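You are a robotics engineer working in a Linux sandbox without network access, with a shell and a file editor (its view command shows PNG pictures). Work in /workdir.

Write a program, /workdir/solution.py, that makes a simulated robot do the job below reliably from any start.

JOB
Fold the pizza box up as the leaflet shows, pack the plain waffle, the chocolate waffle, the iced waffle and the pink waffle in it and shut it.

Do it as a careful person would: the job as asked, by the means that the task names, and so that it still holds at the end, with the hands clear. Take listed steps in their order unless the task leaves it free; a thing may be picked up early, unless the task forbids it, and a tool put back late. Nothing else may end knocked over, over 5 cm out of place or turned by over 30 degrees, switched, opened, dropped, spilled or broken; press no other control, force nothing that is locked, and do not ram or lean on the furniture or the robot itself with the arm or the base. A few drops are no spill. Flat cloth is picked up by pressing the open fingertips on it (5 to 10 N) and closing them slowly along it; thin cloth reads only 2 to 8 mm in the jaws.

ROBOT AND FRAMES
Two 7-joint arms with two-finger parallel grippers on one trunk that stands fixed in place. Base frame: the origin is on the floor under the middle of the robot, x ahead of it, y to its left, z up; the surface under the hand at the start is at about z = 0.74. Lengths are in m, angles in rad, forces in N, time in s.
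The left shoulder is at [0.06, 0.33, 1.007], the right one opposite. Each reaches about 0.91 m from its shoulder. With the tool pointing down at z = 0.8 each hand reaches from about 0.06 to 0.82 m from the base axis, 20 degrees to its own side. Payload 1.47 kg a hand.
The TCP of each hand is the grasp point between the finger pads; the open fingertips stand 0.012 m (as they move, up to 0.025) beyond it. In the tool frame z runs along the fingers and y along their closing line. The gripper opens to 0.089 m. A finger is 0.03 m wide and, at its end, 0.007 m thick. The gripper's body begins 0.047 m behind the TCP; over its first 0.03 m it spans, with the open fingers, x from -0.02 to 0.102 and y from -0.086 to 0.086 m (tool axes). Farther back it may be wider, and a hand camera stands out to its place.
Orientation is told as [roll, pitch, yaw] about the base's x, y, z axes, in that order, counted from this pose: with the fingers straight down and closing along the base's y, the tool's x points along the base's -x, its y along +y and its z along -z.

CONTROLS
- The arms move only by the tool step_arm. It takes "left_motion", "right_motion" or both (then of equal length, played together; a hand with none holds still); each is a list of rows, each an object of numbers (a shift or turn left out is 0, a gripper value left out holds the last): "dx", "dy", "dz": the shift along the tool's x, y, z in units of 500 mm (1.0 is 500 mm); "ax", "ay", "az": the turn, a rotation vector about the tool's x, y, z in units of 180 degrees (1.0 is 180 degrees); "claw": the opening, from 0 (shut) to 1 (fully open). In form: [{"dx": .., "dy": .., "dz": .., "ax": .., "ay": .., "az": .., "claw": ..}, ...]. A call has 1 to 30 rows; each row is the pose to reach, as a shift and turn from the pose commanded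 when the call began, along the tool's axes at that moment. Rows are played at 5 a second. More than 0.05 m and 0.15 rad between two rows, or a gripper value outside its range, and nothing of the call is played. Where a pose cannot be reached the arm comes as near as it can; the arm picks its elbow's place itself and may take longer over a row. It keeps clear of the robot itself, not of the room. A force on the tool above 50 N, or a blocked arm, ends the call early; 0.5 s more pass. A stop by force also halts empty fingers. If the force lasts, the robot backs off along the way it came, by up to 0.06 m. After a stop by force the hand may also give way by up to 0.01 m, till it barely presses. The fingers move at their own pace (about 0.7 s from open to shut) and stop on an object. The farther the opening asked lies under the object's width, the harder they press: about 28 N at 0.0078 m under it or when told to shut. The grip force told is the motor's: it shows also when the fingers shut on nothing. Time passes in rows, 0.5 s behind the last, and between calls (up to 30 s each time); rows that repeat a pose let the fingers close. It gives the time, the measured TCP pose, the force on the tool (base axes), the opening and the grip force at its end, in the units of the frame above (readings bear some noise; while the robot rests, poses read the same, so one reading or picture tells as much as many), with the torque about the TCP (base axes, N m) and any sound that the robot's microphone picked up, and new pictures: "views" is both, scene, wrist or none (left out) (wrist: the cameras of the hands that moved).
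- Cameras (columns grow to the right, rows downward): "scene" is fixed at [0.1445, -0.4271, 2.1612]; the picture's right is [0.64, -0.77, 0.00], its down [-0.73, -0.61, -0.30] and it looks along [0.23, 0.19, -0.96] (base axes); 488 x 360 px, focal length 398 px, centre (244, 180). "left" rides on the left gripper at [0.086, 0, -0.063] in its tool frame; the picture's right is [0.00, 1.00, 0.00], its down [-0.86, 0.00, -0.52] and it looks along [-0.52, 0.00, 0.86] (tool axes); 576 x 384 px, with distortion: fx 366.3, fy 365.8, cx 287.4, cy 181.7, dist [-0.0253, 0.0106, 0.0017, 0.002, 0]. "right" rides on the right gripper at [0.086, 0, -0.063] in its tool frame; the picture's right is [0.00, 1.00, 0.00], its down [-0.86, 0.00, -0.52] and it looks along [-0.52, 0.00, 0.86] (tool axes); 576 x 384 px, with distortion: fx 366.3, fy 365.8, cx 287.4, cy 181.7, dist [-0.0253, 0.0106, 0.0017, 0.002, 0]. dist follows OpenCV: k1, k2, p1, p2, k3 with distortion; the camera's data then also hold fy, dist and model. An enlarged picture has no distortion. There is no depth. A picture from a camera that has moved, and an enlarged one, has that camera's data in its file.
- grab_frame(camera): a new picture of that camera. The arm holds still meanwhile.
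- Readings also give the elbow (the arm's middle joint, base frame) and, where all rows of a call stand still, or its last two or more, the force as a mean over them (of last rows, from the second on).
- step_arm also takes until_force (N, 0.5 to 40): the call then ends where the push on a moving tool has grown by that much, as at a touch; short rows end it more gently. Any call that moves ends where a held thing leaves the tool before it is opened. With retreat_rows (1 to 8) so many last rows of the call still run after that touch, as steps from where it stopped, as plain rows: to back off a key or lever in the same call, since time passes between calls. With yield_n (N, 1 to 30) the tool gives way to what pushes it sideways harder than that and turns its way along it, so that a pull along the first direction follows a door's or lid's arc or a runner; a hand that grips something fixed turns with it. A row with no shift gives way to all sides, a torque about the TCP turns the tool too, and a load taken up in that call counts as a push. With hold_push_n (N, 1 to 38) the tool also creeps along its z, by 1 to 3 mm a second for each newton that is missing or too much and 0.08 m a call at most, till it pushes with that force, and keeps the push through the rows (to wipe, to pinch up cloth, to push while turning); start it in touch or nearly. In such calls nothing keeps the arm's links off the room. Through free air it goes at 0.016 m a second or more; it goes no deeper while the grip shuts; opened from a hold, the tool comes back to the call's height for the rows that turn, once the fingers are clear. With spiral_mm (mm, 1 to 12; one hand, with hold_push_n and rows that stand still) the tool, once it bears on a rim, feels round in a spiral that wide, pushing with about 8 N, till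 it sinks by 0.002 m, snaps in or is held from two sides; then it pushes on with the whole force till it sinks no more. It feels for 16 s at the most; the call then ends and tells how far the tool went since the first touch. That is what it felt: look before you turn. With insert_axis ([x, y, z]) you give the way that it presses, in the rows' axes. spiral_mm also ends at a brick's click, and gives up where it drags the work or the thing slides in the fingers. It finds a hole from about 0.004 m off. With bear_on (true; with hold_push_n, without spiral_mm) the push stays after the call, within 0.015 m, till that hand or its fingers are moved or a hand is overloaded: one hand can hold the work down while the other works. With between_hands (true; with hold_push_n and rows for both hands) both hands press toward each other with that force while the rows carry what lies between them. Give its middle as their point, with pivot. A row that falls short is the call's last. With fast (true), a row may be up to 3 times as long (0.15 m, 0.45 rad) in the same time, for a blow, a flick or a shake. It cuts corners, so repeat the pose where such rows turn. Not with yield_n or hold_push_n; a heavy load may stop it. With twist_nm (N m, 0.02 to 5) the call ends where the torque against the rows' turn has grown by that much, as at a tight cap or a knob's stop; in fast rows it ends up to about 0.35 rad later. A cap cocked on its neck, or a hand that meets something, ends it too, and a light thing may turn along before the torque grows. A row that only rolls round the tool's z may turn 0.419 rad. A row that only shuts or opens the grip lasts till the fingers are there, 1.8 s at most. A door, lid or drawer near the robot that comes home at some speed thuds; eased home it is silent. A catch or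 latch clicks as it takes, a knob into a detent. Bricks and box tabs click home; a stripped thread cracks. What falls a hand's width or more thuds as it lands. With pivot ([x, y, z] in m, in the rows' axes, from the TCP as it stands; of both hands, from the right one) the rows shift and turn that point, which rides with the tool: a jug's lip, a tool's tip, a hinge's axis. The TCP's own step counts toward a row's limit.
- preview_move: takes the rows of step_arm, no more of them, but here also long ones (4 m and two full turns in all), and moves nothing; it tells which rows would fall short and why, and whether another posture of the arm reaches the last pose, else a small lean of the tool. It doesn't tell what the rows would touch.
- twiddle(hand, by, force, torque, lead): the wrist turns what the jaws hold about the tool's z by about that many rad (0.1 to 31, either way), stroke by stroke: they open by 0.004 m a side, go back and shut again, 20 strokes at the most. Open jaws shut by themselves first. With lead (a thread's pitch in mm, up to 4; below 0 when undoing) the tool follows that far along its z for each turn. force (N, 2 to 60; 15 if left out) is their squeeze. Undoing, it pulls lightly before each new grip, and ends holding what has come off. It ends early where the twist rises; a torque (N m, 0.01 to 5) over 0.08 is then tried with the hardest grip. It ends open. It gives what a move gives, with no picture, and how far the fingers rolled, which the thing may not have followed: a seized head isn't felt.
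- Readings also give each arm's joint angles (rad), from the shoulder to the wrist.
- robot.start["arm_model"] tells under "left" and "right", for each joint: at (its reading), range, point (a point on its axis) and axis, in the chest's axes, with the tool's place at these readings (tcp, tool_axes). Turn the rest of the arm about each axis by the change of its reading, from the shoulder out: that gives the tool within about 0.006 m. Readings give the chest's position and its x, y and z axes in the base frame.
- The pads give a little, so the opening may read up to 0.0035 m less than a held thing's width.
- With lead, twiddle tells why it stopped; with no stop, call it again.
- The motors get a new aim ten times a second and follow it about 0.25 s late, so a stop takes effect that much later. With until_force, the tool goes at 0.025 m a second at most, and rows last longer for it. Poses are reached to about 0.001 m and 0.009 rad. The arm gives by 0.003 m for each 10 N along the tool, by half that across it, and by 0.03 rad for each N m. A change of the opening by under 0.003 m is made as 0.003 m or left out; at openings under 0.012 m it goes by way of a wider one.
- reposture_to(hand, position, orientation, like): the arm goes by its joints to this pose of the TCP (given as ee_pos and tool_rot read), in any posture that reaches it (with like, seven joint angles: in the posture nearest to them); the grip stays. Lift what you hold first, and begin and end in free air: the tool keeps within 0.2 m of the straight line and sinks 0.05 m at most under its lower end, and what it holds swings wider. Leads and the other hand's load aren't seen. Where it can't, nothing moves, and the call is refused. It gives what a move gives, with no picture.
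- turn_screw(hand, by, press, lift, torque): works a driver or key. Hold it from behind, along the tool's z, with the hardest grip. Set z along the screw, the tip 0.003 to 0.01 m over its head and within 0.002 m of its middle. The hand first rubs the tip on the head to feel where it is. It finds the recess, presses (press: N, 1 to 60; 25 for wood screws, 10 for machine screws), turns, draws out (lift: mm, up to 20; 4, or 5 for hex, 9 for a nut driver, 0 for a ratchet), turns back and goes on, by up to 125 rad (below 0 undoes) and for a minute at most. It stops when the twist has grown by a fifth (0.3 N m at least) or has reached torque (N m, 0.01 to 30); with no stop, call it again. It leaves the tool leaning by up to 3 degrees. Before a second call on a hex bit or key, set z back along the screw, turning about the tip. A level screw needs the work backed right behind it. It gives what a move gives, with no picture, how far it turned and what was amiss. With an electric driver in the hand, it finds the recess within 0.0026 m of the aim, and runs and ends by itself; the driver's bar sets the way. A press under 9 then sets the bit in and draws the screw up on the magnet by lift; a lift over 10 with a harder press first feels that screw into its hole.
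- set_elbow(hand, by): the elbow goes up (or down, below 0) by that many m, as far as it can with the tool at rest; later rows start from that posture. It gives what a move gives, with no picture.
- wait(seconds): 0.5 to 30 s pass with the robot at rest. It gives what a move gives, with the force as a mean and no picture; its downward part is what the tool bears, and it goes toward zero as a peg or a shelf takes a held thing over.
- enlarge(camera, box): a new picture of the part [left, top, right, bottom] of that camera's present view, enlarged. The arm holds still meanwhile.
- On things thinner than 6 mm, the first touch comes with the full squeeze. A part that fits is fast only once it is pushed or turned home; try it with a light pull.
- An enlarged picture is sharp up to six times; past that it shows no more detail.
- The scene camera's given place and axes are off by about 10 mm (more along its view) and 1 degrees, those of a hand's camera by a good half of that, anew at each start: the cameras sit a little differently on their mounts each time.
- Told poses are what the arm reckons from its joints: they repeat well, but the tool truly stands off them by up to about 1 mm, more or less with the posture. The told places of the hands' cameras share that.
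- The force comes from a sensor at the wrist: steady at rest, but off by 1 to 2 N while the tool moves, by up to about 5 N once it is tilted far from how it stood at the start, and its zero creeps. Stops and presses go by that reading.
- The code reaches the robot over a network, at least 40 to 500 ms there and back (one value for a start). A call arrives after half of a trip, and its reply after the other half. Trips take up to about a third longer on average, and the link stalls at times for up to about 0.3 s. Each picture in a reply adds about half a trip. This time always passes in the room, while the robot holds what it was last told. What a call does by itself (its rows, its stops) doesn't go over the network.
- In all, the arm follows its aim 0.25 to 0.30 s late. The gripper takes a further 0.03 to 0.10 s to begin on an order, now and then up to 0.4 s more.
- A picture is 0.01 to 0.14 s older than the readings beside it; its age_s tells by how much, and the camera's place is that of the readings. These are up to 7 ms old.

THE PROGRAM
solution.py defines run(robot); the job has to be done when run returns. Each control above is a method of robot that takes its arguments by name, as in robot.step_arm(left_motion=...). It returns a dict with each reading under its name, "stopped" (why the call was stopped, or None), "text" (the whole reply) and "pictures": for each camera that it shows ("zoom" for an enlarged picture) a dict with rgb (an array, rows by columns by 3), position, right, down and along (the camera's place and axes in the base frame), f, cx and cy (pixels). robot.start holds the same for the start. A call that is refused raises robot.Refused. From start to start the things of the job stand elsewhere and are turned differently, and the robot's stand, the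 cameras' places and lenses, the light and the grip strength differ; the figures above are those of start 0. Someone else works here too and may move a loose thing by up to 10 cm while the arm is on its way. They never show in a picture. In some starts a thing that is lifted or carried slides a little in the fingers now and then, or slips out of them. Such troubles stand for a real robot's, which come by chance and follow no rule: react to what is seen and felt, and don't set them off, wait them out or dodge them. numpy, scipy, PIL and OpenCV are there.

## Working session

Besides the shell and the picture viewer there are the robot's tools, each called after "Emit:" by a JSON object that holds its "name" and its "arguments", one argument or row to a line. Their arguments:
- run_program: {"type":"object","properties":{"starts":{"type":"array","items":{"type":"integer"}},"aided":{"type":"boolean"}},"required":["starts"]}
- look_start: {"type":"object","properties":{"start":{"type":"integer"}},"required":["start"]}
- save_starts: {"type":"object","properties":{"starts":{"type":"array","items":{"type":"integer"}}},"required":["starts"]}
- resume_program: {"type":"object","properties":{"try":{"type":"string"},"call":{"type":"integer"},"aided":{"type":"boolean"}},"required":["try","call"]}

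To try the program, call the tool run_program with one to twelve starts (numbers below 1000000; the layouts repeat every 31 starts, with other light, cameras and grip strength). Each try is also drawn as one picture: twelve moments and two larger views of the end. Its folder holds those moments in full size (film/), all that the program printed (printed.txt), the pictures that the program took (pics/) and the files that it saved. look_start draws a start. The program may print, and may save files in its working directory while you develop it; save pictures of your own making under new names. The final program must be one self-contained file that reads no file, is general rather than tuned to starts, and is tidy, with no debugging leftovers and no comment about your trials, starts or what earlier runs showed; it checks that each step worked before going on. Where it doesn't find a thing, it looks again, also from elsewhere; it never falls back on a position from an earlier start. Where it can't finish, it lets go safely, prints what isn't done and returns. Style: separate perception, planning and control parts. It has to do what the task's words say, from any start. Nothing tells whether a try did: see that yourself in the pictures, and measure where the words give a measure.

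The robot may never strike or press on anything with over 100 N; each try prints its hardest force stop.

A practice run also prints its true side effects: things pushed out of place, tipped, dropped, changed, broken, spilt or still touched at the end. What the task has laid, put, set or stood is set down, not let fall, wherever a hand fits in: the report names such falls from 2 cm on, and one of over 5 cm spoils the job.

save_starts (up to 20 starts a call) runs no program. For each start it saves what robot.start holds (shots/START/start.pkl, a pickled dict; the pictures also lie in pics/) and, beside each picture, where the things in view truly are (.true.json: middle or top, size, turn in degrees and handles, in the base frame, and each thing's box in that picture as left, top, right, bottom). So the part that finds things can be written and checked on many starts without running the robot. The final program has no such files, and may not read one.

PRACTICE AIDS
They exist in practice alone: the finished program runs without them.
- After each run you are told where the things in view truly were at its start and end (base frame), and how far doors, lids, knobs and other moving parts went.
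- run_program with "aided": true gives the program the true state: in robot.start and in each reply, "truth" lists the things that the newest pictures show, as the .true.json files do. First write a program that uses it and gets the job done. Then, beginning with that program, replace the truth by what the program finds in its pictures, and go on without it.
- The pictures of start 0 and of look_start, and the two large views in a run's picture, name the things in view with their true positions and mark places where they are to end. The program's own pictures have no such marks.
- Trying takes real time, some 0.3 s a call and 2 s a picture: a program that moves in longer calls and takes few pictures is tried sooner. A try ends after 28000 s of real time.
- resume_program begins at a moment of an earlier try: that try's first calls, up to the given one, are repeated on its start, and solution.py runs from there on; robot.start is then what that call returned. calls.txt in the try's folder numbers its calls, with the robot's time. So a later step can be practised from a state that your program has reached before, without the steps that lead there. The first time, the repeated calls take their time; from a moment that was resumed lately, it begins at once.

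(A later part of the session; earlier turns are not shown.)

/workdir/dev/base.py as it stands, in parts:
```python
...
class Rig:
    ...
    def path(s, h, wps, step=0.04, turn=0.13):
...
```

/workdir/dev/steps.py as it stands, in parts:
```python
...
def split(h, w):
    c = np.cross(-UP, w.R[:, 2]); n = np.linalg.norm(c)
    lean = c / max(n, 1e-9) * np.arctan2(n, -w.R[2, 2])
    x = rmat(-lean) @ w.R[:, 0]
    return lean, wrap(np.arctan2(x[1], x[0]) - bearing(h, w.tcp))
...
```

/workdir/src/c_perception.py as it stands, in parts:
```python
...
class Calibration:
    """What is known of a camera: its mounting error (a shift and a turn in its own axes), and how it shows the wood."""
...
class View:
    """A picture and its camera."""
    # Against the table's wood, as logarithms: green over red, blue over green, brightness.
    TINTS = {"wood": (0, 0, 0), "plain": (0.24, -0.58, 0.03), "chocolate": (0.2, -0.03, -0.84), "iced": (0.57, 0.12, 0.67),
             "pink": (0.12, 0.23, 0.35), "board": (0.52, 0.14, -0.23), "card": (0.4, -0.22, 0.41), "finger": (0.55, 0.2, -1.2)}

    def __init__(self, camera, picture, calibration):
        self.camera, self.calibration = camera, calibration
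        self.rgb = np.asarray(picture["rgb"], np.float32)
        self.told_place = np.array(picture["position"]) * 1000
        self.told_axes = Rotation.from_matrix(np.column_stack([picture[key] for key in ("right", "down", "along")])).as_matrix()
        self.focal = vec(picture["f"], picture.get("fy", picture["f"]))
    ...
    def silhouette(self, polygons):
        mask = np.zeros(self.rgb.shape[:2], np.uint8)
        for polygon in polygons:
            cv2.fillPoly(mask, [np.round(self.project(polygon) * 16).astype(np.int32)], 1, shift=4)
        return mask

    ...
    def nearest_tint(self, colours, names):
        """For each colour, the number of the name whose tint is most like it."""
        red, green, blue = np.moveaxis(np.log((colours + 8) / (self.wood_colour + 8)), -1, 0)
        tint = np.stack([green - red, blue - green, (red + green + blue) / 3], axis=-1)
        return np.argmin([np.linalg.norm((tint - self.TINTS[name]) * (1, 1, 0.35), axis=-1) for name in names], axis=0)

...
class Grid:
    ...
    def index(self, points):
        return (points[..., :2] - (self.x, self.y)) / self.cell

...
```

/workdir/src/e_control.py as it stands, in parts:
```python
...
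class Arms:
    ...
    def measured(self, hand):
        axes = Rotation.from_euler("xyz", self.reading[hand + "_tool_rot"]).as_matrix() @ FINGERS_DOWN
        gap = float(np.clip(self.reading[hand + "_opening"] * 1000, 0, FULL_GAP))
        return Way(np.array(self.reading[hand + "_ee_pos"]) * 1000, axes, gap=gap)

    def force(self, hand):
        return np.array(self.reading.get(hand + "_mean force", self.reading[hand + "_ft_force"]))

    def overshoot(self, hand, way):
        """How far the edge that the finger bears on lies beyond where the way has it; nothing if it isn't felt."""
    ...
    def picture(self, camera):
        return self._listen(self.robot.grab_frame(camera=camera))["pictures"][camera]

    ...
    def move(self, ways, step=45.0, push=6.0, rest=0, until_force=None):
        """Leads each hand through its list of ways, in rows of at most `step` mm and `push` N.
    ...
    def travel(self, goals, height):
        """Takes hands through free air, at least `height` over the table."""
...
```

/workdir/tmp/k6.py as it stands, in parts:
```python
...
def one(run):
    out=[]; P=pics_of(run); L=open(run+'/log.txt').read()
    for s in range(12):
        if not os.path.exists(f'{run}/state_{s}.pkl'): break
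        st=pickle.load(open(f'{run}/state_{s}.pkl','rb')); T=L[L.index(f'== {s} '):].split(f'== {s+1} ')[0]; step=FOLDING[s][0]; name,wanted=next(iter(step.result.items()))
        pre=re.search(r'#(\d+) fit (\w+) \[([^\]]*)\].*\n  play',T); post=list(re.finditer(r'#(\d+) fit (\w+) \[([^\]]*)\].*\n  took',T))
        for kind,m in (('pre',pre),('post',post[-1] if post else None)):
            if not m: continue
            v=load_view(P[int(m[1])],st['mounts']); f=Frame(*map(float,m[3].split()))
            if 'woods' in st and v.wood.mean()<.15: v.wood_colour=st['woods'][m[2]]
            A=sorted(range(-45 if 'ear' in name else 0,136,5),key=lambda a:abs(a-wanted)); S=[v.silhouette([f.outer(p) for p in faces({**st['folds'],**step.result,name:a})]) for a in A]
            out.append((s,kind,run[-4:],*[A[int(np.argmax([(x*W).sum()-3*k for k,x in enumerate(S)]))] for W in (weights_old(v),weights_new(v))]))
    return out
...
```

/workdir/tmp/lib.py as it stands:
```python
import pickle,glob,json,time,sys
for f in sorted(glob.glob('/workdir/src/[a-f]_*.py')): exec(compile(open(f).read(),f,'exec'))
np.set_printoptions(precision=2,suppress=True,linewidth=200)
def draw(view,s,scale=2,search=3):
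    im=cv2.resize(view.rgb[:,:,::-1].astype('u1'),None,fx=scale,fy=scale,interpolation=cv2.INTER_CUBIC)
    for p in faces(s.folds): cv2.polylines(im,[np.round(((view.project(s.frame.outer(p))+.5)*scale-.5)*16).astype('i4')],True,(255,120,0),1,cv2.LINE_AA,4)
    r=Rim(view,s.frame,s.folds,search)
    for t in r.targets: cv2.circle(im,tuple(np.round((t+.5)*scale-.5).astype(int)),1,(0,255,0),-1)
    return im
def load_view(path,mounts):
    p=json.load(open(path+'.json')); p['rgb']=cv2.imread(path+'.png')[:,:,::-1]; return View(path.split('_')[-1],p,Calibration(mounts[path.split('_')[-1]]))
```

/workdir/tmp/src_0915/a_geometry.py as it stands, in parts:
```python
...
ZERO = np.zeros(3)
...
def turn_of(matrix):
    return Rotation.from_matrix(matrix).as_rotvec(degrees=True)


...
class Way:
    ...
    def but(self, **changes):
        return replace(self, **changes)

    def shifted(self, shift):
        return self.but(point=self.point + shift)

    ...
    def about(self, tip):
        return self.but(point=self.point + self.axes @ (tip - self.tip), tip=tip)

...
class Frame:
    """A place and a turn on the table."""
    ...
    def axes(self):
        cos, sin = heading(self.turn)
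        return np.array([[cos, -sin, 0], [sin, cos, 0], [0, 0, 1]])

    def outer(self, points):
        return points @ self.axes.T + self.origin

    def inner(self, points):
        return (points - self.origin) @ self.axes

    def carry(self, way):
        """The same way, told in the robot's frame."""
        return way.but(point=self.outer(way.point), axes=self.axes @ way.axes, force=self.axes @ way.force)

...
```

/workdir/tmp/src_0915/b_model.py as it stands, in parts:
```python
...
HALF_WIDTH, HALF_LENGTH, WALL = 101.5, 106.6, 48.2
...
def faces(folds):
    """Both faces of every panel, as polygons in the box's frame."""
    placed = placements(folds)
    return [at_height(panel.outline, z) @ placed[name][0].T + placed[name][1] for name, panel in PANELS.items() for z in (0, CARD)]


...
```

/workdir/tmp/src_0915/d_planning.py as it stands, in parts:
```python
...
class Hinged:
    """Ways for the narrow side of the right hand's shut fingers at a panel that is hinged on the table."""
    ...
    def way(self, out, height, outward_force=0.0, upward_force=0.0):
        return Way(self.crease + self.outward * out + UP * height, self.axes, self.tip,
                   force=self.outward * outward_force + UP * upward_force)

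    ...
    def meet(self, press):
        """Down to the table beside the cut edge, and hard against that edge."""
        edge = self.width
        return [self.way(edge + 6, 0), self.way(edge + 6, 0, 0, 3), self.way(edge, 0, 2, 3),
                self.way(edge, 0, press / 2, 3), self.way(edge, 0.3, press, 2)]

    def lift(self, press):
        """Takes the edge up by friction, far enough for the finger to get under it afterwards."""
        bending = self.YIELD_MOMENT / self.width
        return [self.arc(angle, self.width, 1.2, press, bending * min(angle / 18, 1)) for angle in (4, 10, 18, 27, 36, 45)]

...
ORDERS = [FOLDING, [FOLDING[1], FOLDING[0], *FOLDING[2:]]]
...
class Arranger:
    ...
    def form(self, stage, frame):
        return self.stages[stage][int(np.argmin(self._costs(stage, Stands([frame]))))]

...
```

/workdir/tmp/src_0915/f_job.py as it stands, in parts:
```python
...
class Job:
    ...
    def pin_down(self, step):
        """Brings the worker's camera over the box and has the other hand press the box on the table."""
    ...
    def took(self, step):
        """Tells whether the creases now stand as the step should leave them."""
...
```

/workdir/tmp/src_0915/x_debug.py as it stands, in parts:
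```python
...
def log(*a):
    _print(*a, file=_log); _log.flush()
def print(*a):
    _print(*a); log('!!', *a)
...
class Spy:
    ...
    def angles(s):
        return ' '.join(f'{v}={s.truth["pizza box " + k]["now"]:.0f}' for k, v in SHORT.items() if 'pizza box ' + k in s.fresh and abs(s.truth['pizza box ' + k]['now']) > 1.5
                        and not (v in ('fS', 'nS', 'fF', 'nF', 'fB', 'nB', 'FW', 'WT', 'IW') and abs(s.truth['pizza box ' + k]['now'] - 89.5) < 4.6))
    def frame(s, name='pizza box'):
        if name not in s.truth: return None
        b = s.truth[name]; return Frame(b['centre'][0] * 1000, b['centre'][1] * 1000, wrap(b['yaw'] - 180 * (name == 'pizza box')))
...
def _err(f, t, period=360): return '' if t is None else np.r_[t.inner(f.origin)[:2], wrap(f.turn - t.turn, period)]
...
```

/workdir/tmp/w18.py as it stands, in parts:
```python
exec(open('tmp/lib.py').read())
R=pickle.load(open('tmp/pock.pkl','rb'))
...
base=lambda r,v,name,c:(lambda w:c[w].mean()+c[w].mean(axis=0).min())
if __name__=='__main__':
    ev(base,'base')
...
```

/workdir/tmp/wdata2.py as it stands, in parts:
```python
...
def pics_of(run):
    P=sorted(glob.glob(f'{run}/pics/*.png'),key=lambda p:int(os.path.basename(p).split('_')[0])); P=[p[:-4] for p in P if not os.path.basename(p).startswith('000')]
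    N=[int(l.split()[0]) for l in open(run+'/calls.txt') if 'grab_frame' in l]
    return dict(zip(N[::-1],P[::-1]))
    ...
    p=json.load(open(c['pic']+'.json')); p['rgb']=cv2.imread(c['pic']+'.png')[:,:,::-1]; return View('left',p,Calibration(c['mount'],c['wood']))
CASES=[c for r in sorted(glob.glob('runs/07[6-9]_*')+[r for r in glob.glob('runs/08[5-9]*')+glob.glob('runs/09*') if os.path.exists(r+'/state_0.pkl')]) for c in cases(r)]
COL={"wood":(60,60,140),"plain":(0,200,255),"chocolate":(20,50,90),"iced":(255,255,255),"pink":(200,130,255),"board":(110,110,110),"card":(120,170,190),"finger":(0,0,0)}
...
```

View /workdir/tmp/a.png

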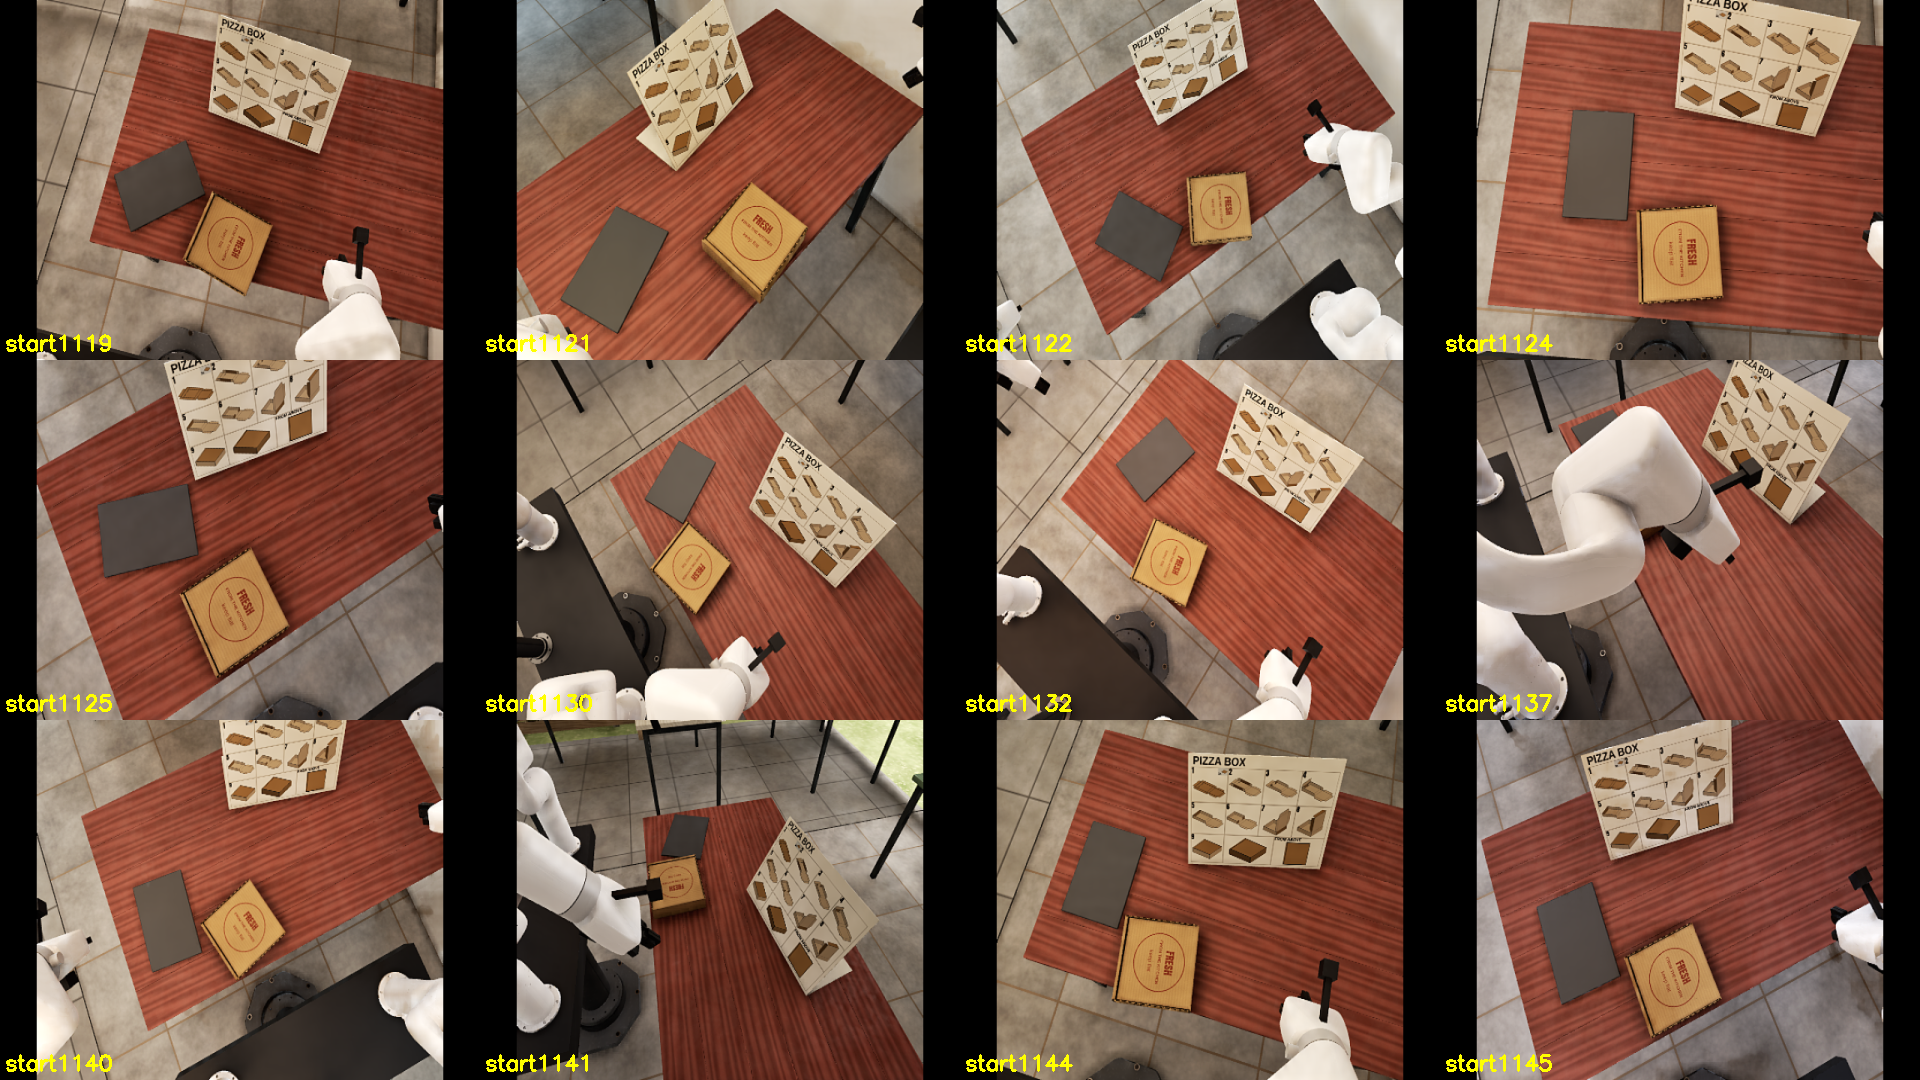

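```bash
cd /workdir; sed -n '/== 0/,/== 4/p' runs/086_start1145/log.txt | cut -c1-170 | head -110
```

```text
== 0 call 38 t=66 
  #40 fit right [ 592.5 -229.5  -12.2] agr 0.83 err [-0.6  0.4 -0.2]
  #44 press left 28 -> 26.8 dz -0.3 [-0.7  1.6 27.4]
  #45 fit right [ 592.2 -229.7  -12.2] agr 0.75 err [-0.8  0.1 -0.2]
  play near side form 0 margin [23.4]
    #48 [-20.  -0.   2.] [-17.   0.   1.] [11.  1. 25.] [ 0.8 -0.1  0.2] 
    edge -1.6
    #49 [-19.  -0.   9.] [-0.  0. -0.] [10.  2. 25.] [1.8 0.1 0.2] 
    #53 [-6.  0. 25.] [-0.  0.  0.] [ 3.  1. 28.] [1.8 0.1 0.2] 
   #59 jump
  #61 fit right [ 593. -230.  -12.] agr 0.58 err [-1.  -0.2 -0. ]
  took near side False | 
  #63 fit right [ 593.1 -230.   -12. ] agr 0.83 err [-0.9 -0.1  0. ]
  #67 press left 28 -> 27.1 dz -0.3 [-1.2  2.2 28.3]
  #68 fit right [ 593.3 -230.   -12. ] agr 0.74 err [-0.7 -0.2  0. ]
  play near side form 0 margin [23.1]
    #71 [-20.  -0.   2.] [-18.   1.   0.] [11.  1. 25.] [ 0.7  0.2 -0. ] 
    edge -1.0
    #72 [-19.   0.   9.] [ 0.  0. -0.] [ 8.  3. 27.] [ 1.7  0.4 -0. ] nS=6
    #76 [-6. -0. 25.] [-1.  1.  4.] [ 5.  1. 27.] [4.8 0.  1. ] nS=8
  #81 fit right [ 596.7 -230.3  -10.7] agr 0.57 err [-1.4  0.4  0.3]
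  took near side False | nS=8
  slide [ 596.7 -230.3  -10.7] [ 537. -180.   28.] two
  #86 press left 14 -> 15.7 dz 0.3 [ 0.6 -0.2 14.9]
  #90 press right 14 -> 13.3 dz 0.7 [-0.5 -0.2 13.4]
  #98 fit right [ 540.8 -182.1   21.8] agr 0.83 err [-0.8  1.3 -0.2]
  #100 fit right [ 540.9 -182.6   21.7] agr 0.78 err [-0.9  0.8 -0.3]
  #104 press left 28 -> 27.6 dz -0.4 [-0.5  0.4 28.9]
  #105 fit right [ 540.4 -182.2   21.7] agr 0.70 err [-1.2  1.3 -0.3]
  play near side form 0 margin [24.5]
    #108 [-20.   0.   2.] [-18.   0.   1.] [12.  1. 29.] [ 1.2 -1.3  0.3] nS=9
    edge -2.3
    #109 [-19.  -0.   9.] [-5.  0. -3.] [12.  2. 29.] [ 1.2 -1.3  0.3] nS=57
    #113 [-6. -0. 25.] [-13.   1.  30.] [ 4.  1. 27.] [ 1.2 -1.3  0.3] nS=162 nF=-79 nB=-79
  #118 fit right [ 540.9 -182.6   21.9] agr 0.78 err [-0.9  0.8 -0.1]
  took near side True | nF=-40 nB=-40
== 1 call 118 t=272 nF=-40 nB=-40
  #120 fit right [ 541.1 -182.4   21.9] agr 0.79 err [-0.6  0.9 -0.1]
  #124 press left 28 -> 27.0 dz -0.3 [ 0.4  0.4 27.8]
  #125 fit right [ 541.1 -182.4   21.9] agr 0.69 err [-0.6  0.9 -0.1]
  play far side form 0 margin [14.3]
    #128 [20. -0.  2.] [20.  0.  0.] [-14.   1.  29.] [ 0.6 -0.9  0.1] nF=-40 nB=-40
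    edge 0.5
    #129 [19.  0.  9.] [17. -1.  8.] [-12.   1.  28.] [ 0.6 -0.9  0.1] fS=45 nF=-40 nB=-40
    #133 [ 6. -0. 25.] [ 6. -1. 25.] [-3. -0. 27.] [ 0.6 -0.9  0.1] fS=162 fF=-79 nF=-40 fB=-79 nB=-40
  #138 fit right [ 541.  -182.5   21.8] agr 0.69 err [-0.8  0.8 -0.2]
  took far side True | fF=-40 nF=-40 fB=-40 nB=-40
== 2 call 138 t=321 fF=-40 nF=-40 fB=-40 nB=-40
  #140 fit left [ 540.8 -182.9   21.7] agr 0.75 err [-1.1  0.5 -0.3]
  #144 press right 22 -> 23.1 dz 0.0 [-0.7  0.1 22.6]
  #145 fit left [ 541.  -182.8   21.7] agr 0.73 err [-0.9  0.6 -0.3]
  play near front ear form 0 margin [32.2]
  #156 fit left [ 540.7 -182.7   21.7] agr 0.74 err [-1.1  0.8 -0.3]
  took near front ear False | fB=-40 nB=-40
  #158 fit left [ 540.6 -182.7   21.7] agr 0.70 err [-1.1  0.8 -0.3]
  #162 press right 22 -> 23.4 dz -0.1 [ 0.7  0.  22.2]
  #163 fit left [ 540.7 -182.6   21.8] agr 0.70 err [-1.   0.8 -0.2]
  play near front ear form 0 margin [32.]
  #174 fit left [ 540.7 -182.7   21.7] agr 0.72 err [-1.1  0.8 -0.3]
  took near front ear False | fB=-40 nB=-40
  slide [ 540.7 -182.7   21.7] [ 521. -140.   14.] pinch near
   #177 jump
  #187 fit right [ 519.9 -139.9   14.1] agr 0.67 err [-0.8  1.3  0.1]
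   #190 jump
  #192 fit left [ 520.4 -140.3   14. ] agr 0.67 err [-0.4  0.8  0. ]
  #196 press right 22 -> 22.4 dz -0.1 [ 0.1  0.4 23. ]
  #197 fit left [ 520.5 -140.4   14.1] agr 0.70 err [-0.3  0.6  0.1]
  play near front ear form 0 margin [12.]
  #208 fit left [ 520.3 -140.6   14. ] agr 0.74 err [-0.5  0.6  0. ]
  took near front ear True | nF=95 fB=-40 nB=-40
== 3 call 208 t=472 nF=95 fB=-40 nB=-40
  #210 fit left [ 520.4 -140.6   14. ] agr 0.74 err [-0.5  0.5 -0. ]
  #214 press right 22 -> 20.7 dz -0.2 [-0.3 -0.9 21. ]
  #215 fit left [ 520.4 -140.6   14. ] agr 0.77 err [-0.5  0.5  0. ]
  play far front ear form 0 margin [12.]
  #226 fit left [ 519.9 -140.6   14.2] agr 0.67 err [-1.3 -0.3  0.2]
  took far front ear True | nF=95 fB=-40 nB=-40
== 4 call 226 t=509 nF=95 fB=-40 nB=-40
```

```bash
cd /workdir; for s in 1125 1137 1130 1144; do echo $s; sed -n '/== 4/,/== 5/p' runs/086_start$s/log.txt | cut -c1-170 | head -30; done; grep -n "agr 0.0" -B4 -A6 runs/086_start1141/log.txt | cut -c1-170 | head -30
```

```text
1125
== 4 call 133 t=276 fF=84 fB=-40 nB=-39
  #135 fit left [534.2 -19.4   0.4] agr 0.69 err [-0.8  1.6  0.4]
  #139 press right 31 -> 29.1 dz -0.8 [-1.2 -0.1 31.8]
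  #140 fit left [534.4 -19.4   0.4] agr 0.72 err [-0.6  1.6  0.4]
  play front wall form 0 margin [45.]
    #143 [ 0. 18.  2.] [-1. 15.  2.] [ -1. -12.  32.] [ 0.6 -1.6 -0.4] fF=84 fB=-40 nB=-39
    edge -2.4
    #144 [ 0. 14. 13.] [-0.  9. 13.] [-1. -9. 31.] [ 0.6 -1.6 -0.4] fF=84 fB=-40 nB=-39 WT=10 IW=60
    #146 [ 0.  3. -2.] [-1.  2. -1.] [ 0. -2. 30.] [ 0.6 -1.6 -0.4] fF=84 fB=-40 nB=-39 FW=26 WT=9 IW=46
    #147 [-0.  3.  2.] [1. 1. 2.] [ 0. -1. 30.] [ 0.6 -1.6 -0.4] fB=-40 nB=-39 WT=10 IW=48
    #148 [ 0.  9. 20.] [ 3.  1. 13.] [ 0. -6. 30.] [ 0.6 -1.6 -0.4] fB=-40 nB=-39 WT=27 IW=60
    #149 [-0.  0. 13.] [-0. -1. 10.] [-0.  0. 32.] [ 0.6 -1.6 -0.4] fB=-40 nB=-39 WT=62 IW=62
    #150 [-0. -6.  1.] [-2. -1.  3.] [-0.  3. 31.] [ 0.6 -1.6 -0.4] fB=-40 nB=-39 WT=81 IW=77
    #151 [  0. -22.  -6.] [  1. -18.   0.] [-1. 12. 25.] [ 0.6 -0.6 -0.4] fB=-40 nB=-39 WT=70 IW=110
   #153 note: heard: click, click
    #153 [ 0.  0. 20.] [ 1. -0. 18.] [ 1.  0. 29.] [ 0.6 -0.6 -0.4] fB=-40 nB=-39 WT=81 IW=98
  #158 fit left [534.2 -18.9   0.5] agr 0.76 err [-0.8  1.1  0.5]
  took front wall True | fB=-40 nB=-39 WT=81 IW=98
== 5 call 158 t=341 fB=-40 nB=-39 WT=81 IW=98
1137
== 4 call 114 t=230 fB=-39 nB=-39
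  #116 fit left [ 502.  -111.8    0.6] agr 0.70 err [-1.   0.2  0.6]
  #120 press right 31 -> 30.5 dz -0.1 [-1.9 -2.3 30.9]
  #121 fit left [ 502.2 -111.8    0.6] agr 0.78 err [-0.8  0.2  0.6]
  play front wall form 0 margin [32.]
    #124 [ 0. 18.  2.] [-1. 16.  2.] [ -3. -13.  32.] [ 0.8 -0.3 -0.6] fB=-39 nB=-39
    edge -1.3
    #125 [ 0. 14. 13.] [-0.  9. 13.] [ -2. -11.  31.] [ 0.8 -1.3 -0.6] fB=-39 nB=-39 WT=10 IW=59
    #127 [ 0.  2. -2.] [-1.  2. -1.] [-2. -4. 31.] [ 0.8 -1.3  0.4] fB=-39 nB=-39 FW=25 WT=10 IW=47
    #128 [0. 3. 2.] [1. 1. 2.] [-2. -4. 31.] [ 0.8 -1.3  0.4] fB=-39 nB=-39 FW=84 WT=11 IW=48
    #129 [ 0.  9. 20.] [ 2.  1. 14.] [-2. -8. 31.] [ 0.8 -1.3  0.4] fB=-39 nB=-39 WT=23 IW=59
    #130 [ 0.  0. 13.] [-0. -1.  8.] [-2. -2. 31.] [ 0.8 -0.3  0.4] fB=-39 nB=-39 WT=65 IW=65
    #131 [-0. -6.  1.] [-1. -1.  4.] [-2.  2. 30.] [ 0.8 -0.3  0.4] fB=-39 nB=-39 WT=81 IW=79
    #132 [  0. -22.  -6.] [  1. -19.  -4.] [-2. 12. 24.] [ 0.8 -0.3  0.4] fB=-39 nB=-39 WT=70 IW=110
   #134 note: heard: click, click
    #134 [ 0.  0. 20.] [ 0. -1. 18.] [-2. -2. 31.] [ 0.8 -0.3  0.4] fB=-39 nB=-39 WT=81 IW=98
  #139 fit left [ 502.2 -110.7    0.6] agr 0.69 err [-0.8  1.3 -0.4]
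  took front wall True | fB=-39 nB=-39 WT=81 IW=98
== 5 call 139 t=297 fB=-39 nB=-39 WT=81 IW=98
1130
== 4 call 127 t=270 fF=85 fB=-39 nB=-39
  #129 fit left [ 514.7 -216.5   14.3] agr 0.60 err [0.5 3.4 0.3]
  #133 press right 31 -> 30.6 dz 0.1 [-2.1  0.4 32.5]
  #134 fit left [ 514.3 -216.6   14.2] agr 0.65 err [0.2 3.5 0.2]
  play front wall form 0 margin [16.]
    #137 [ 0. 18.  2.] [-1. 13.  0.] [ -3. -11.  32.] [-0.2 -3.5 -0.2] fF=85 fB=-39 nB=-39
    edge -4.2
    #138 [-0. 14. 13.] [ 1.  8. 10.] [-2. -9. 32.] [-0.2 -3.5 -0.2] fF=85 fB=-39 nB=-39 WT=11 IW=55
    #140 [-0.  2. -2.] [-0.  2. -2.] [-2. -1. 32.] [-0.2 -3.5 -0.2] fF=85 fB=-39 nB=-39 FW=28 WT=9 IW=44
    #141 [0. 3. 2.] [1. 1. 1.] [-2. -1. 32.] [-0.2 -3.5 -0.2] fB=-39 nB=-39 WT=9 IW=44
    #142 [ 0.  9. 20.] [ 1.  5. 14.] [-2. -5. 33.] [-0.2 -3.5 -0.2] fF=94 nF=94 fB=-39 nB=-39 WT=25 IW=51
    #143 [-0.  0. 13.] [-1. -0. 12.] [-1.  1. 32.] [-0.2 -3.5 -0.2] fF=94 nF=94 fB=-39 nB=-39 WT=68 IW=49
    #144 [-0. -6.  1.] [-1. -3.  2.] [-2.  5. 33.] [-0.2 -3.5 -0.2] fB=-39 nB=-39 WT=96 IW=61
    #145 [ -0. -22.  -6.] [ -2. -15.  -2.] [-0. 14. 25.] [ 0.8 -3.7 -0.2] fB=-39 nB=-39 WT=72 IW=108
   #147 note: heard: click, click
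    #147 [ 0.  0. 20.] [ 1. -2. 16.] [ 1. -0. 30.] [ 0.8 -3.7 -0.2] fB=-39 nB=-39
  #152 fit left [ 515.1 -216.2   14.1] agr 0.68 err [0.1 3.9 0.1]
  took front wall True | fB=-39 nB=-39
== 5 call 152 t=338 fB=-39 nB=-39
1144
== 4 call 133 t=283 fB=-40 nB=-39
  #135 fit left [ 538.1 -179.2   27.8] agr 0.65 err [ 0.9 -0.7 -0.2]
  #139 press right 31 -> 30.3 dz 0.4 [-0.9 -0.  31.5]
  #140 fit left [ 538.1 -179.1   27.8] agr 0.72 err [ 0.9 -0.6 -0.2]
  play front wall form 0 margin [17.6]
    #143 [ 0. 18.  2.] [-1. 16.  1.] [ -1. -11.  31.] [-0.   0.1  0.2] fB=-40 nB=-39
    edge -0.8
    #144 [-0. 14. 13.] [ 1.  9. 11.] [ -0. -10.  31.] [-0.   0.1  0.2] fB=-40 nB=-39 WT=14 IW=52
    #146 [-0.  2. -2.] [-1.  2. -1.] [-2. -2. 32.] [-0.   0.1  0.2] fB=-40 nB=-39 FW=28 WT=11 IW=40
    #147 [-0.  3.  2.] [-1.  1.  2.] [-1. -2. 32.] [-0.   0.1  0.2] fB=-40 nB=-39 WT=12 IW=41
    #148 [-0.  9. 20.] [-0.  6. 16.] [-0. -6. 30.] [-0.   0.1  0.2] fF=99 nF=100 fB=-40 nB=-39 WT=24 IW=48
    #149 [-0.  0. 13.] [-2.  3. 17.] [-1. -1. 31.] [-0.   0.1  0.2] fF=96 nF=96 fB=-40 nB=-39 WT=66 IW=43
    #150 [-0. -6.  1.] [ 0. -2.  4.] [-1.  3. 31.] [-0.   0.1  0.2] fB=-40 nB=-39 WT=96 IW=61
    #151 [ -0. -22.  -6.] [ -1. -16.  -1.] [-0. 13. 23.] [0.5 1.  0.2] fB=-40 nB=-39 WT=72 IW=108
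   #153 note: heard: click, click
    #153 [ 0.  0. 20.] [ 1. -1. 18.] [-1. -0. 31.] [0.5 1.  0.2] fB=-40 nB=-39
  #158 fit left [ 537.2 -177.2   27.7] agr 0.62 err [-0.3  1.1 -0.3]
  took front wall True | fB=-40 nB=-39
== 5 call 158 t=353 fB=-40 nB=-39
4-== 0 call 35 t=63 
5-  slide [ 639.6 -134.7  -16.3] [ 521. -120.   14.] two
6-  #40 press left 14 -> 13.7 dz 1.9 [ 0.5 -0.  14. ]
7-  #44 press right 14 -> 13.4 dz 1.1 [-0.9 -0.2 13.4]
8:  #52 fit right [ 518.5 -123.6   13.6] agr 0.06 err [-78.5 -13.8  19.6]
9-  #53 fit right [ 598.7 -118.6   -6.2] agr 0.86 err [ 0.7 -0.6 -0.2]
10-  #55 fit right [ 598.9 -118.6   -6.1] agr 0.81 err [ 1.  -0.5 -0.1]
11-  #59 press left 28 -> 27.9 dz 1.4 [ 0.5  0.9 27.9]
12-  #60 fit right [ 598.9 -118.4   -6.1] agr 0.73 err [ 0.9  0.7 -0.1]
13-  play near side form 0 margin [16.]
14-    #63 [-20.  -0.   2.] [-20.  -0.   1.] [14. -1. 26.] [-0.9 -0.7  0.1] 
```

```bash
cd /workdir; cat > tmp/p1.py <<'E'
exec(open('tmp/lib.py').read())
import os,re
def pics_of(run):
    P=sorted(glob.glob(f'{run}/pics/*.png'),key=lambda p:int(os.path.basename(p).split('_')[0])); P=[p[:-4] for p in P if not os.path.basename(p).startswith('000')]
    N=[int(l.split()[0]) for l in open(run+'/calls.txt') if 'grab_frame' in l]
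    return dict(zip(N[::-1],P[::-1]))
if __name__=='__main__':
    P=pics_of('runs/'+sys.argv[1]); ims=[]
    for n in sys.argv[2:]:
        im=cv2.resize(cv2.imread(P[int(n)]+'.png'),(720,480)); cv2.putText(im,n,(5,25),0,0.8,(0,255,255),2); ims.append(im)
    if len(ims)%2: ims.append(ims[0]*0)
    cv2.imwrite('tmp/a.png',np.vstack([np.hstack(ims[i:i+2]) for i in range(0,len(ims),2)]))
E
python3 tmp/p1.py 086_start1145 140 156 174 208
```

```text
(no output)
```

View /workdir/tmp/a.png

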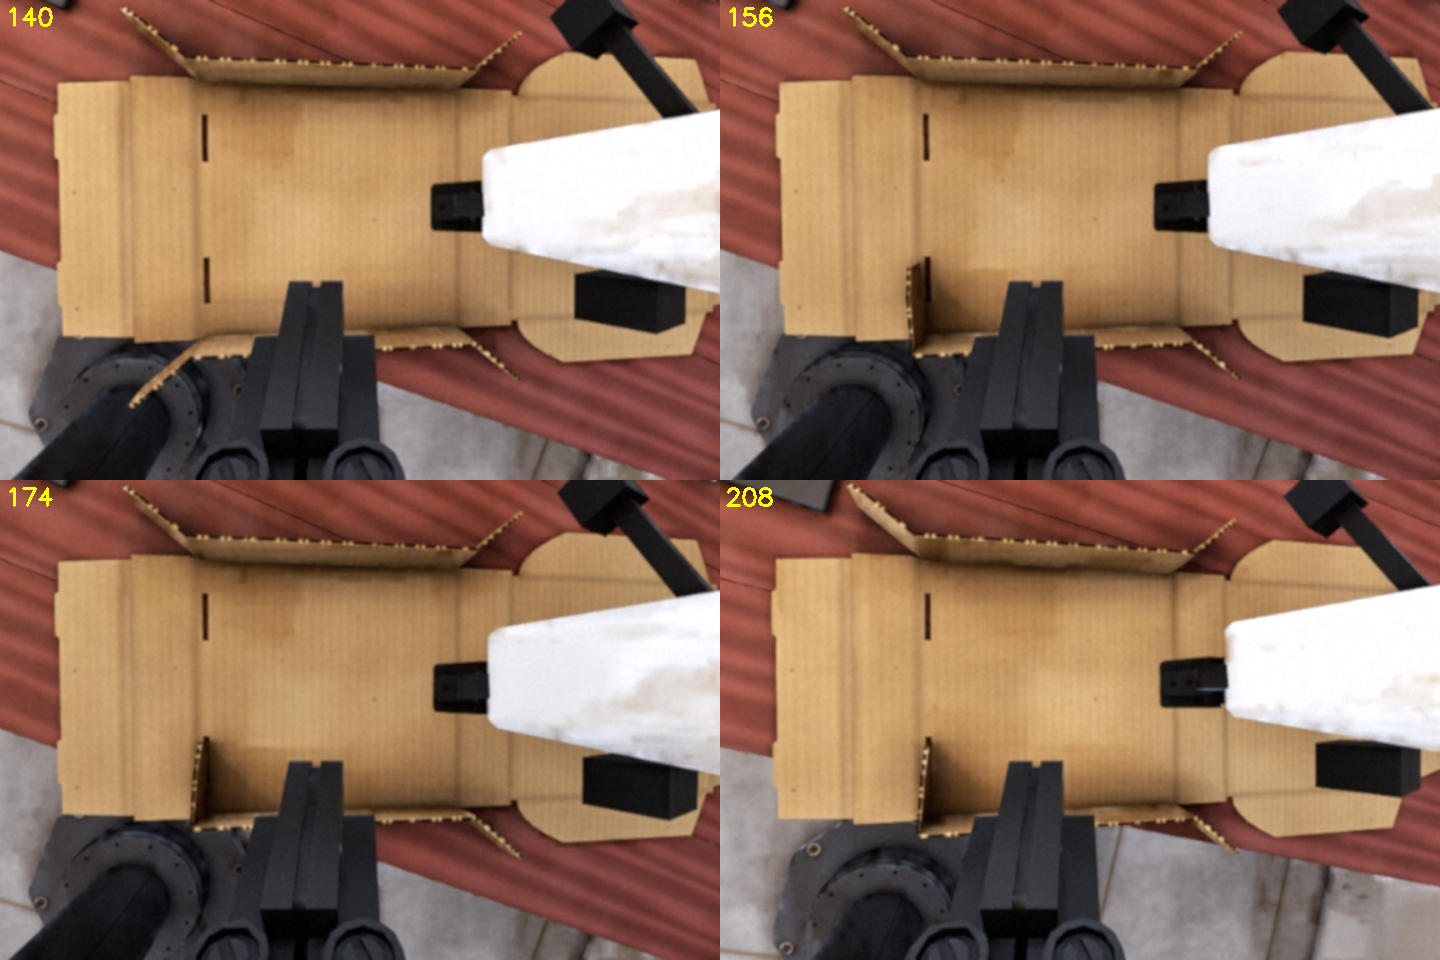

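```bash
cd /workdir; cat > tmp/k1.py <<'E'
exec(open('tmp/p1.py').read().split("if __name__")[0])
from multiprocessing import Pool
cv2.setNumThreads(1)
KEYS=["card","plain","chocolate","finger","board","iced","pink","wood"]
def cases(run):
    L=open(run+'/log.txt').read(); pics=pics_of(run); out=[]
    for stage in range(12):
        if not os.path.exists(f'{run}/state_{stage}.pkl') or f'== {stage+1} ' not in L: continue
        st=pickle.load(open(f'{run}/state_{stage}.pkl','rb')); T=L[L.index(f'== {stage} '):L.index(f'== {stage+1} ')].splitlines()
        step=ORDERS[st.get('order',0)][stage][0]; first=True; fits=[]
        for l in T:
            m=re.match(r'  #(\d+) fit (\w+) \[([^\]]*)\]',l)
            if m: fits.append((int(m[1]),m[2],Frame(*map(float,m[3].split()))))
            if l.startswith('  play') and first:
                first=False; out.append((run,stage,False,*fits[-2]))
            if l.startswith('  took'):
                ok=' True' in l or 'ear' in l
                out.append((run,stage,ok,*fits[-1]))
    return [(r,s,ok,n,cam,f,pics[n]) for r,s,ok,n,cam,f in out]
def one(c):
    run,stage,ok,n,cam,f,pic=c; st=pickle.load(open(f'{run}/state_{stage}.pkl','rb')); step=ORDERS[st.get('order',0)][stage][0]
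    p=json.load(open(pic+'.json')); p['rgb']=cv2.imread(pic+'.png')[:,:,::-1]; v=View(cam,p,Calibration(st['mounts'][cam],st['woods'][cam]))
    name,wanted=next(iter(step.result.items())); done={**st['folds'],**step.result}
    t=v.nearest_tint(cv2.GaussianBlur(v.rgb,(0,0),1),KEYS); t=np.where(v.dark,8,t)
    A=sorted(range(-45 if 'ear' in name else 0,136,5),key=lambda a:abs(a-wanted))
    H=[np.bincount(t[v.silhouette([f.outer(q) for q in faces({**done,name:a})])>0],minlength=9) for a in A]
    return dict(run=run[-4:],n=n,step=step.name,ok=ok,A=A,H=np.array(H),wanted=wanted)
if __name__=='__main__':
    C=[c for r in sorted(glob.glob('runs/08[5-9]_*')+glob.glob('runs/09*')) if os.path.exists(r+'/state_0.pkl') for c in cases(r)]
    R=Pool(2).map(one,C,4); pickle.dump(R,open('tmp/took.pkl','wb')); print(len(R))
E
time python3 tmp/k1.py
cat > tmp/k2.py <<'E'
import pickle,numpy as np
R=pickle.load(open('tmp/took.pkl','rb'))
for w,pen in (([1,1,0,0,-.3,-.5,-.5,-1,0],3),([1,1,-.1,-.1,-.3,-.5,-.5,-1,-.1],3),([1,1,-.2,-.2,-.3,-.5,-.5,-1,-.2],3),([1,1,-.3,-.3,-.5,-.5,-.5,-1,-.3],3),([1,1,0,0,-.3,-.5,-.5,-1,0],8),([1,1,-.2,-.2,-.3,-.5,-.5,-1,-.2],6)):
    M={}
    for r in R:
        s=r['H']@np.array(w)-pen*np.arange(len(r['A'])); A=np.array(r['A']); yes=A>=0.6*r['wanted']
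        m=s[yes].max()-s[~yes].max(); M.setdefault((r['step'],r['ok']),[]).append((int(m if r['ok'] else -m),r['run'],r['n']))
    print(w,pen)
    for ok in (True,False): print('  ',ok,{k[0]:[x[0] for x in sorted(v)[:2]] for k,v in M.items() if k[1]==ok})
r=[r for r in R if (r['run'],r['n'])==('1145',156)][0]
for a,h in sorted(zip(r['A'],(r['H']-r['H'][0]).tolist()))[::2]: print(a,h)
E
python3 tmp/k2.py
```

```text
580
[1, 1, 0, 0, -0.3, -0.5, -0.5, -1, 0] 3
   True {'far side': [5373, 5616], 'near side': [-1190, -777], 'near front ear': [-20, -12], 'far front ear': [39, 39], 'front wall': [4273, 5081], 'near back ear': [56, 60], 'far back ear': [53, 54], 'flap': [64, 78], 'back wall': [473, 499], 'near wing': [451, 454], 'far wing': [3473, 3857], 'lid': [5663, 6781]}
   False {'far side': [638, 709], 'near side': [209, 435], 'near front ear': [-105, -95], 'far front ear': [-55, -54], 'front wall': [1439, 1758], 'near back ear': [250, 367], 'far back ear': [186, 342], 'flap': [208, 235], 'back wall': [-24, -24], 'near wing': [12, 87], 'far wing': [591, 624], 'lid': [2317, 2550]}
[1, 1, -0.1, -0.1, -0.3, -0.5, -0.5, -1, -0.1] 3
   True {'far side': [5445, 5675], 'near side': [-1101, -679], 'near front ear': [11, 20], 'far front ear': [39, 39], 'front wall': [4361, 5081], 'near back ear': [60, 65], 'far back ear': [53, 54], 'flap': [117, 134], 'back wall': [580, 601], 'near wing': [607, 629], 'far wing': [3549, 3916], 'lid': [5441, 6574]}
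   False {'far side': [633, 706], 'near side': [145, 361], 'near front ear': [-105, -95], 'far front ear': [-55, -54], 'front wall': [1439, 1758], 'near back ear': [214, 340], 'far back ear': [127, 312], 'flap': [208, 235], 'back wall': [-24, -24], 'near wing': [-66, 52], 'far wing': [591, 624], 'lid': [2348, 2640]}
[1, 1, -0.2, -0.2, -0.3, -0.5, -0.5, -1, -0.2] 3
   True {'far side': [5515, 5735], 'near side': [-1011, -581], 'near front ear': [34, 36], 'far front ear': [40, 40], 'front wall': [4448, 5081], 'near back ear': [60, 70], 'far back ear': [53, 54], 'flap': [170, 186], 'back wall': [704, 719], 'near wing': [764, 804], 'far wing': [3626, 3976], 'lid': [5219, 6368]}
   False {'far side': [629, 703], 'near side': [81, 287], 'near front ear': [-105, -95], 'far front ear': [-55, -55], 'front wall': [1439, 1758], 'near back ear': [178, 313], 'far back ear': [68, 283], 'flap': [208, 235], 'back wall': [-24, -24], 'near wing': [-159, -8], 'far wing': [591, 625], 'lid': [2380, 2730]}
[1, 1, -0.3, -0.3, -0.5, -0.5, -0.5, -1, -0.3] 3
   True {'far side': [5568, 5795], 'near side': [-933, -527], 'near front ear': [41, 44], 'far front ear': [40, 41], 'front wall': [4819, 5081], 'near back ear': [70, 71], 'far back ear': [53, 54], 'flap': [223, 233], 'back wall': [807, 860], 'near wing': [977, 985], 'far wing': [3703, 4036], 'lid': [4992, 6162]}
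   False {'far side': [625, 700], 'near side': [-16, 204], 'near front ear': [-105, -95], 'far front ear': [-56, -55], 'front wall': [1439, 1764], 'near back ear': [141, 281], 'far back ear': [9, 253], 'flap': [208, 235], 'back wall': [-24, -24], 'near wing': [-253, -62], 'far wing': [591, 625], 'lid': [2414, 2831]}
[1, 1, 0, 0, -0.3, -0.5, -0.5, -1, 0] 8
   True {'far side': [5483, 5751], 'near side': [-1135, -722], 'near front ear': [96, 99], 'far front ear': [113, 114], 'front wall': [4348, 5156], 'near back ear': [131, 135], 'far back ear': [128, 129], 'flap': [94, 108], 'back wall': [513, 539], 'near wing': [626, 631], 'far wing': [3553, 3937], 'lid': [5683, 6801]}
   False {'far side': [568, 644], 'near side': [154, 390], 'near front ear': [-180, -170], 'far front ear': [-137, -130], 'front wall': [1384, 1698], 'near back ear': [75, 192], 'far back ear': [11, 167], 'flap': [170, 205], 'back wall': [-64, -64], 'near wing': [-106, 55], 'far wing': [531, 564], 'lid': [2287, 2520]}
[1, 1, -0.2, -0.2, -0.3, -0.5, -0.5, -1, -0.2] 6
   True {'far side': [5560, 5816], 'near side': [-978, -548], 'near front ear': [79, 81], 'far front ear': [85, 85], 'front wall': [4493, 5126], 'near back ear': [105, 115], 'far back ear': [98, 99], 'flap': [188, 204], 'back wall': [728, 740], 'near wing': [872, 912], 'far wing': [3674, 4024], 'lid': [5231, 6380]}
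   False {'far side': [587, 664], 'near side': [48, 254], 'near front ear': [-150, -140], 'far front ear': [-107, -100], 'front wall': [1406, 1722], 'near back ear': [73, 208], 'far back ear': [-36, 178], 'flap': [184, 217], 'back wall': [-48, -48], 'near wing': [-243, -26], 'far wing': [555, 589], 'lid': [2362, 2712]}
-45 [-6, -5, -11, 0, 138, 0, 0, 0, 262]
-35 [-6, -5, -3, 0, 196, 0, 0, 0, 401]
-25 [-5, -1, 1, 0, 284, 0, 0, 0, 458]
-15 [5, 0, 1, 0, 381, 0, 0, 0, 511]
-5 [62, 0, 5, 0, 161, 0, 0, 0, 761]
5 [102, 0, 12, 0, 65, 0, 0, 0, 644]
15 [101, 0, 12, 0, 27, 0, 0, 0, 307]
25 [58, 0, 5, 0, 16, 0, 0, 0, 153]
35 [38, 0, 3, 0, 12, 0, 0, 0, 97]
45 [25, 0, 1, 0, 12, 0, 0, 0, 61]
55 [15, 0, 0, 0, 12, 0, 0, 0, 39]
65 [10, 0, 0, 0, 11, 0, 0, 0, 27]
75 [8, 0, 0, 0, 6, 0, 0, 0, 15]
85 [2, 0, 0, 0, 2, 0, 0, 0, 7]
95 [-2, 0, -1, 0, 0, 0, 0, 0, -2]
105 [-6, 0, -5, 0, 0, 0, 0, 0, -10]
115 [-6, -5, -11, 0, 0, 0, 0, 0, -14]
125 [-6, -5, -13, 0, 0, 0, 0, 0, -25]
135 [-6, -5, -13, 0, 0, 0, 0, 0, -40]
real	0m38.722s
user	1m10.155s
sys	0m5.211s
```

```bash
cd /workdir; cat > tmp/k2.py <<'E'
import pickle,numpy as np
R=pickle.load(open('tmp/took.pkl','rb'))
for r in R:
    if r['run']=='1145' and r['n'] in (61,81): r['ok']=False
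for w,pen in (([1,1,0,0,-.3,-.5,-.5,-1,0],3),([1,1,-.1,-.1,-.3,-.5,-.5,-1,-.1],3)):
    M={}
    for r in R:
        s=r['H']@np.array(w)-pen*np.arange(len(r['A'])); A=np.array(r['A']); yes=A>=0.6*r['wanted']
        m=s[yes].max()-s[~yes].max(); M.setdefault((r['step'],r['ok']),[]).append((int(m if r['ok'] else -m),r['run'],r['n']))
    print(w,pen)
    for k,v in sorted(M.items()):
        if 'front ear' in k[0] or k[0] in ('back wall','near wing'): print('  ',k,[x[0] for x in sorted(v)][:16],sorted(v)[0][1:])
E
python3 tmp/k2.py
```

```text
[1, 1, 0, 0, -0.3, -0.5, -0.5, -1, 0] 3
   ('back wall', False) [-24, -24, -24, -24, -24, -24, -24, -24, -24, -24, -24, -24, -24, -24, -24, -24] ('1086', 250)
   ('back wall', True) [473, 499, 633, 662, 672, 751, 828, 839, 885, 887, 894, 954, 1093, 1124, 1154, 1228] ('1140', 216)
   ('far front ear', False) [-55, -54, -54, -52, -36, -25, -10, 11, 130, 132, 135, 182, 202, 244, 257, 300] ('1098', 111)
   ('far front ear', True) [39, 39, 43, 45, 48, 49, 52, 55, 56, 56, 59, 63, 63, 67, 67, 69] ('1122', 155)
   ('near front ear', False) [-105, -95, -61, -30, -18, -16, -4, 57, 139, 181, 188, 238, 269, 297, 314, 323] ('1107', 90)
   ('near front ear', True) [-20, -12, 21, 32, 36, 42, 47, 62, 64, 69, 70, 71, 74, 75, 77, 91] ('1145', 156)
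   ('near wing', False) [12, 87, 104, 114, 123, 144, 154, 159, 182, 267, 276, 301, 308, 327, 334, 343] ('1112', 268)
   ('near wing', True) [451, 454, 559, 623, 672, 687, 703, 706, 712, 723, 736, 767, 790, 804, 809, 880] ('1121', 256)
[1, 1, -0.1, -0.1, -0.3, -0.5, -0.5, -1, -0.1] 3
   ('back wall', False) [-24, -24, -24, -24, -24, -24, -24, -24, -24, -24, -24, -24, -24, -24, -24, -24] ('1086', 250)
   ('back wall', True) [580, 601, 741, 748, 756, 801, 864, 906, 935, 945, 947, 1011, 1137, 1158, 1187, 1278] ('1140', 216)
   ('far front ear', False) [-55, -54, -54, -50, -37, -26, -25, -5, 129, 130, 134, 175, 201, 247, 250, 297] ('1098', 111)
   ('far front ear', True) [39, 39, 43, 45, 48, 49, 52, 55, 56, 56, 59, 63, 63, 67, 67, 69] ('1122', 155)
   ('near front ear', False) [-105, -95, -63, -31, -20, -16, -6, 56, 139, 183, 188, 239, 266, 292, 312, 323] ('1107', 90)
   ('near front ear', True) [11, 20, 27, 35, 36, 42, 53, 62, 64, 69, 71, 71, 75, 75, 77, 91] ('1145', 156)
   ('near wing', False) [-66, 52, 57, 60, 73, 83, 85, 101, 141, 191, 201, 207, 213, 237, 244, 259] ('1112', 268)
   ('near wing', True) [607, 629, 744, 758, 768, 790, 826, 842, 853, 856, 876, 881, 902, 923, 932, 998] ('1121', 256)
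```

```bash
cd /workdir; cat b.sh; cat > tmp/t1.py <<'E'
RESUME='/workdir/runs/086_start1145/state_0.pkl'
def TEST(job):
    step=job.arranger.form(0,job.box); grip=job.pin_down(step); a=job.arms; B=job.box.axes.T
    h=Hinged((-HALF_WIDTH,24),-U,WALL,U)
    def show(tag,way):
        SPY.grab_frame(camera='scene'); m=a.measured('right').about(way.tip)
        log(tag,'want',job.box.inner(way.point),B@way.force,'is',job.box.inner(m.point),B@a.force('right'),'lean',turn_of(way.axes.T@m.axes),SPY.angles(),_err(SPY.frame(),job.box))
    def go(ways,st,corr=ZERO):
        ways=[job.box.carry(w).shifted(corr) for w in ways]
        a.move({'right':ways,'left':[grip.but(force=grip.force-0.65*w.force*(1,1,0)) for w in ways]},st,push=3,rest=2); show('',ways[-1]); return ways[-1]
    job.travel(right=job.box.carry(h.way(WALL+6,70))); go([h.way(WALL+6,5)],30)
    for w in h.meet(20): last=go([w],4)
    c=a.overshoot('right',last)
    for w in h.lift(20): go([w],3,c)
E
./b.sh "$(cat tmp/t1.py)"
```

```text
#!/bin/bash
# usage: b.sh [python statements appended]
cd /workdir; cat src/[a-f]_*.py src/x_debug.py > solution.py; for a in "$@"; do echo "$a" >> solution.py; done; python3 -m py_compile solution.py
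```

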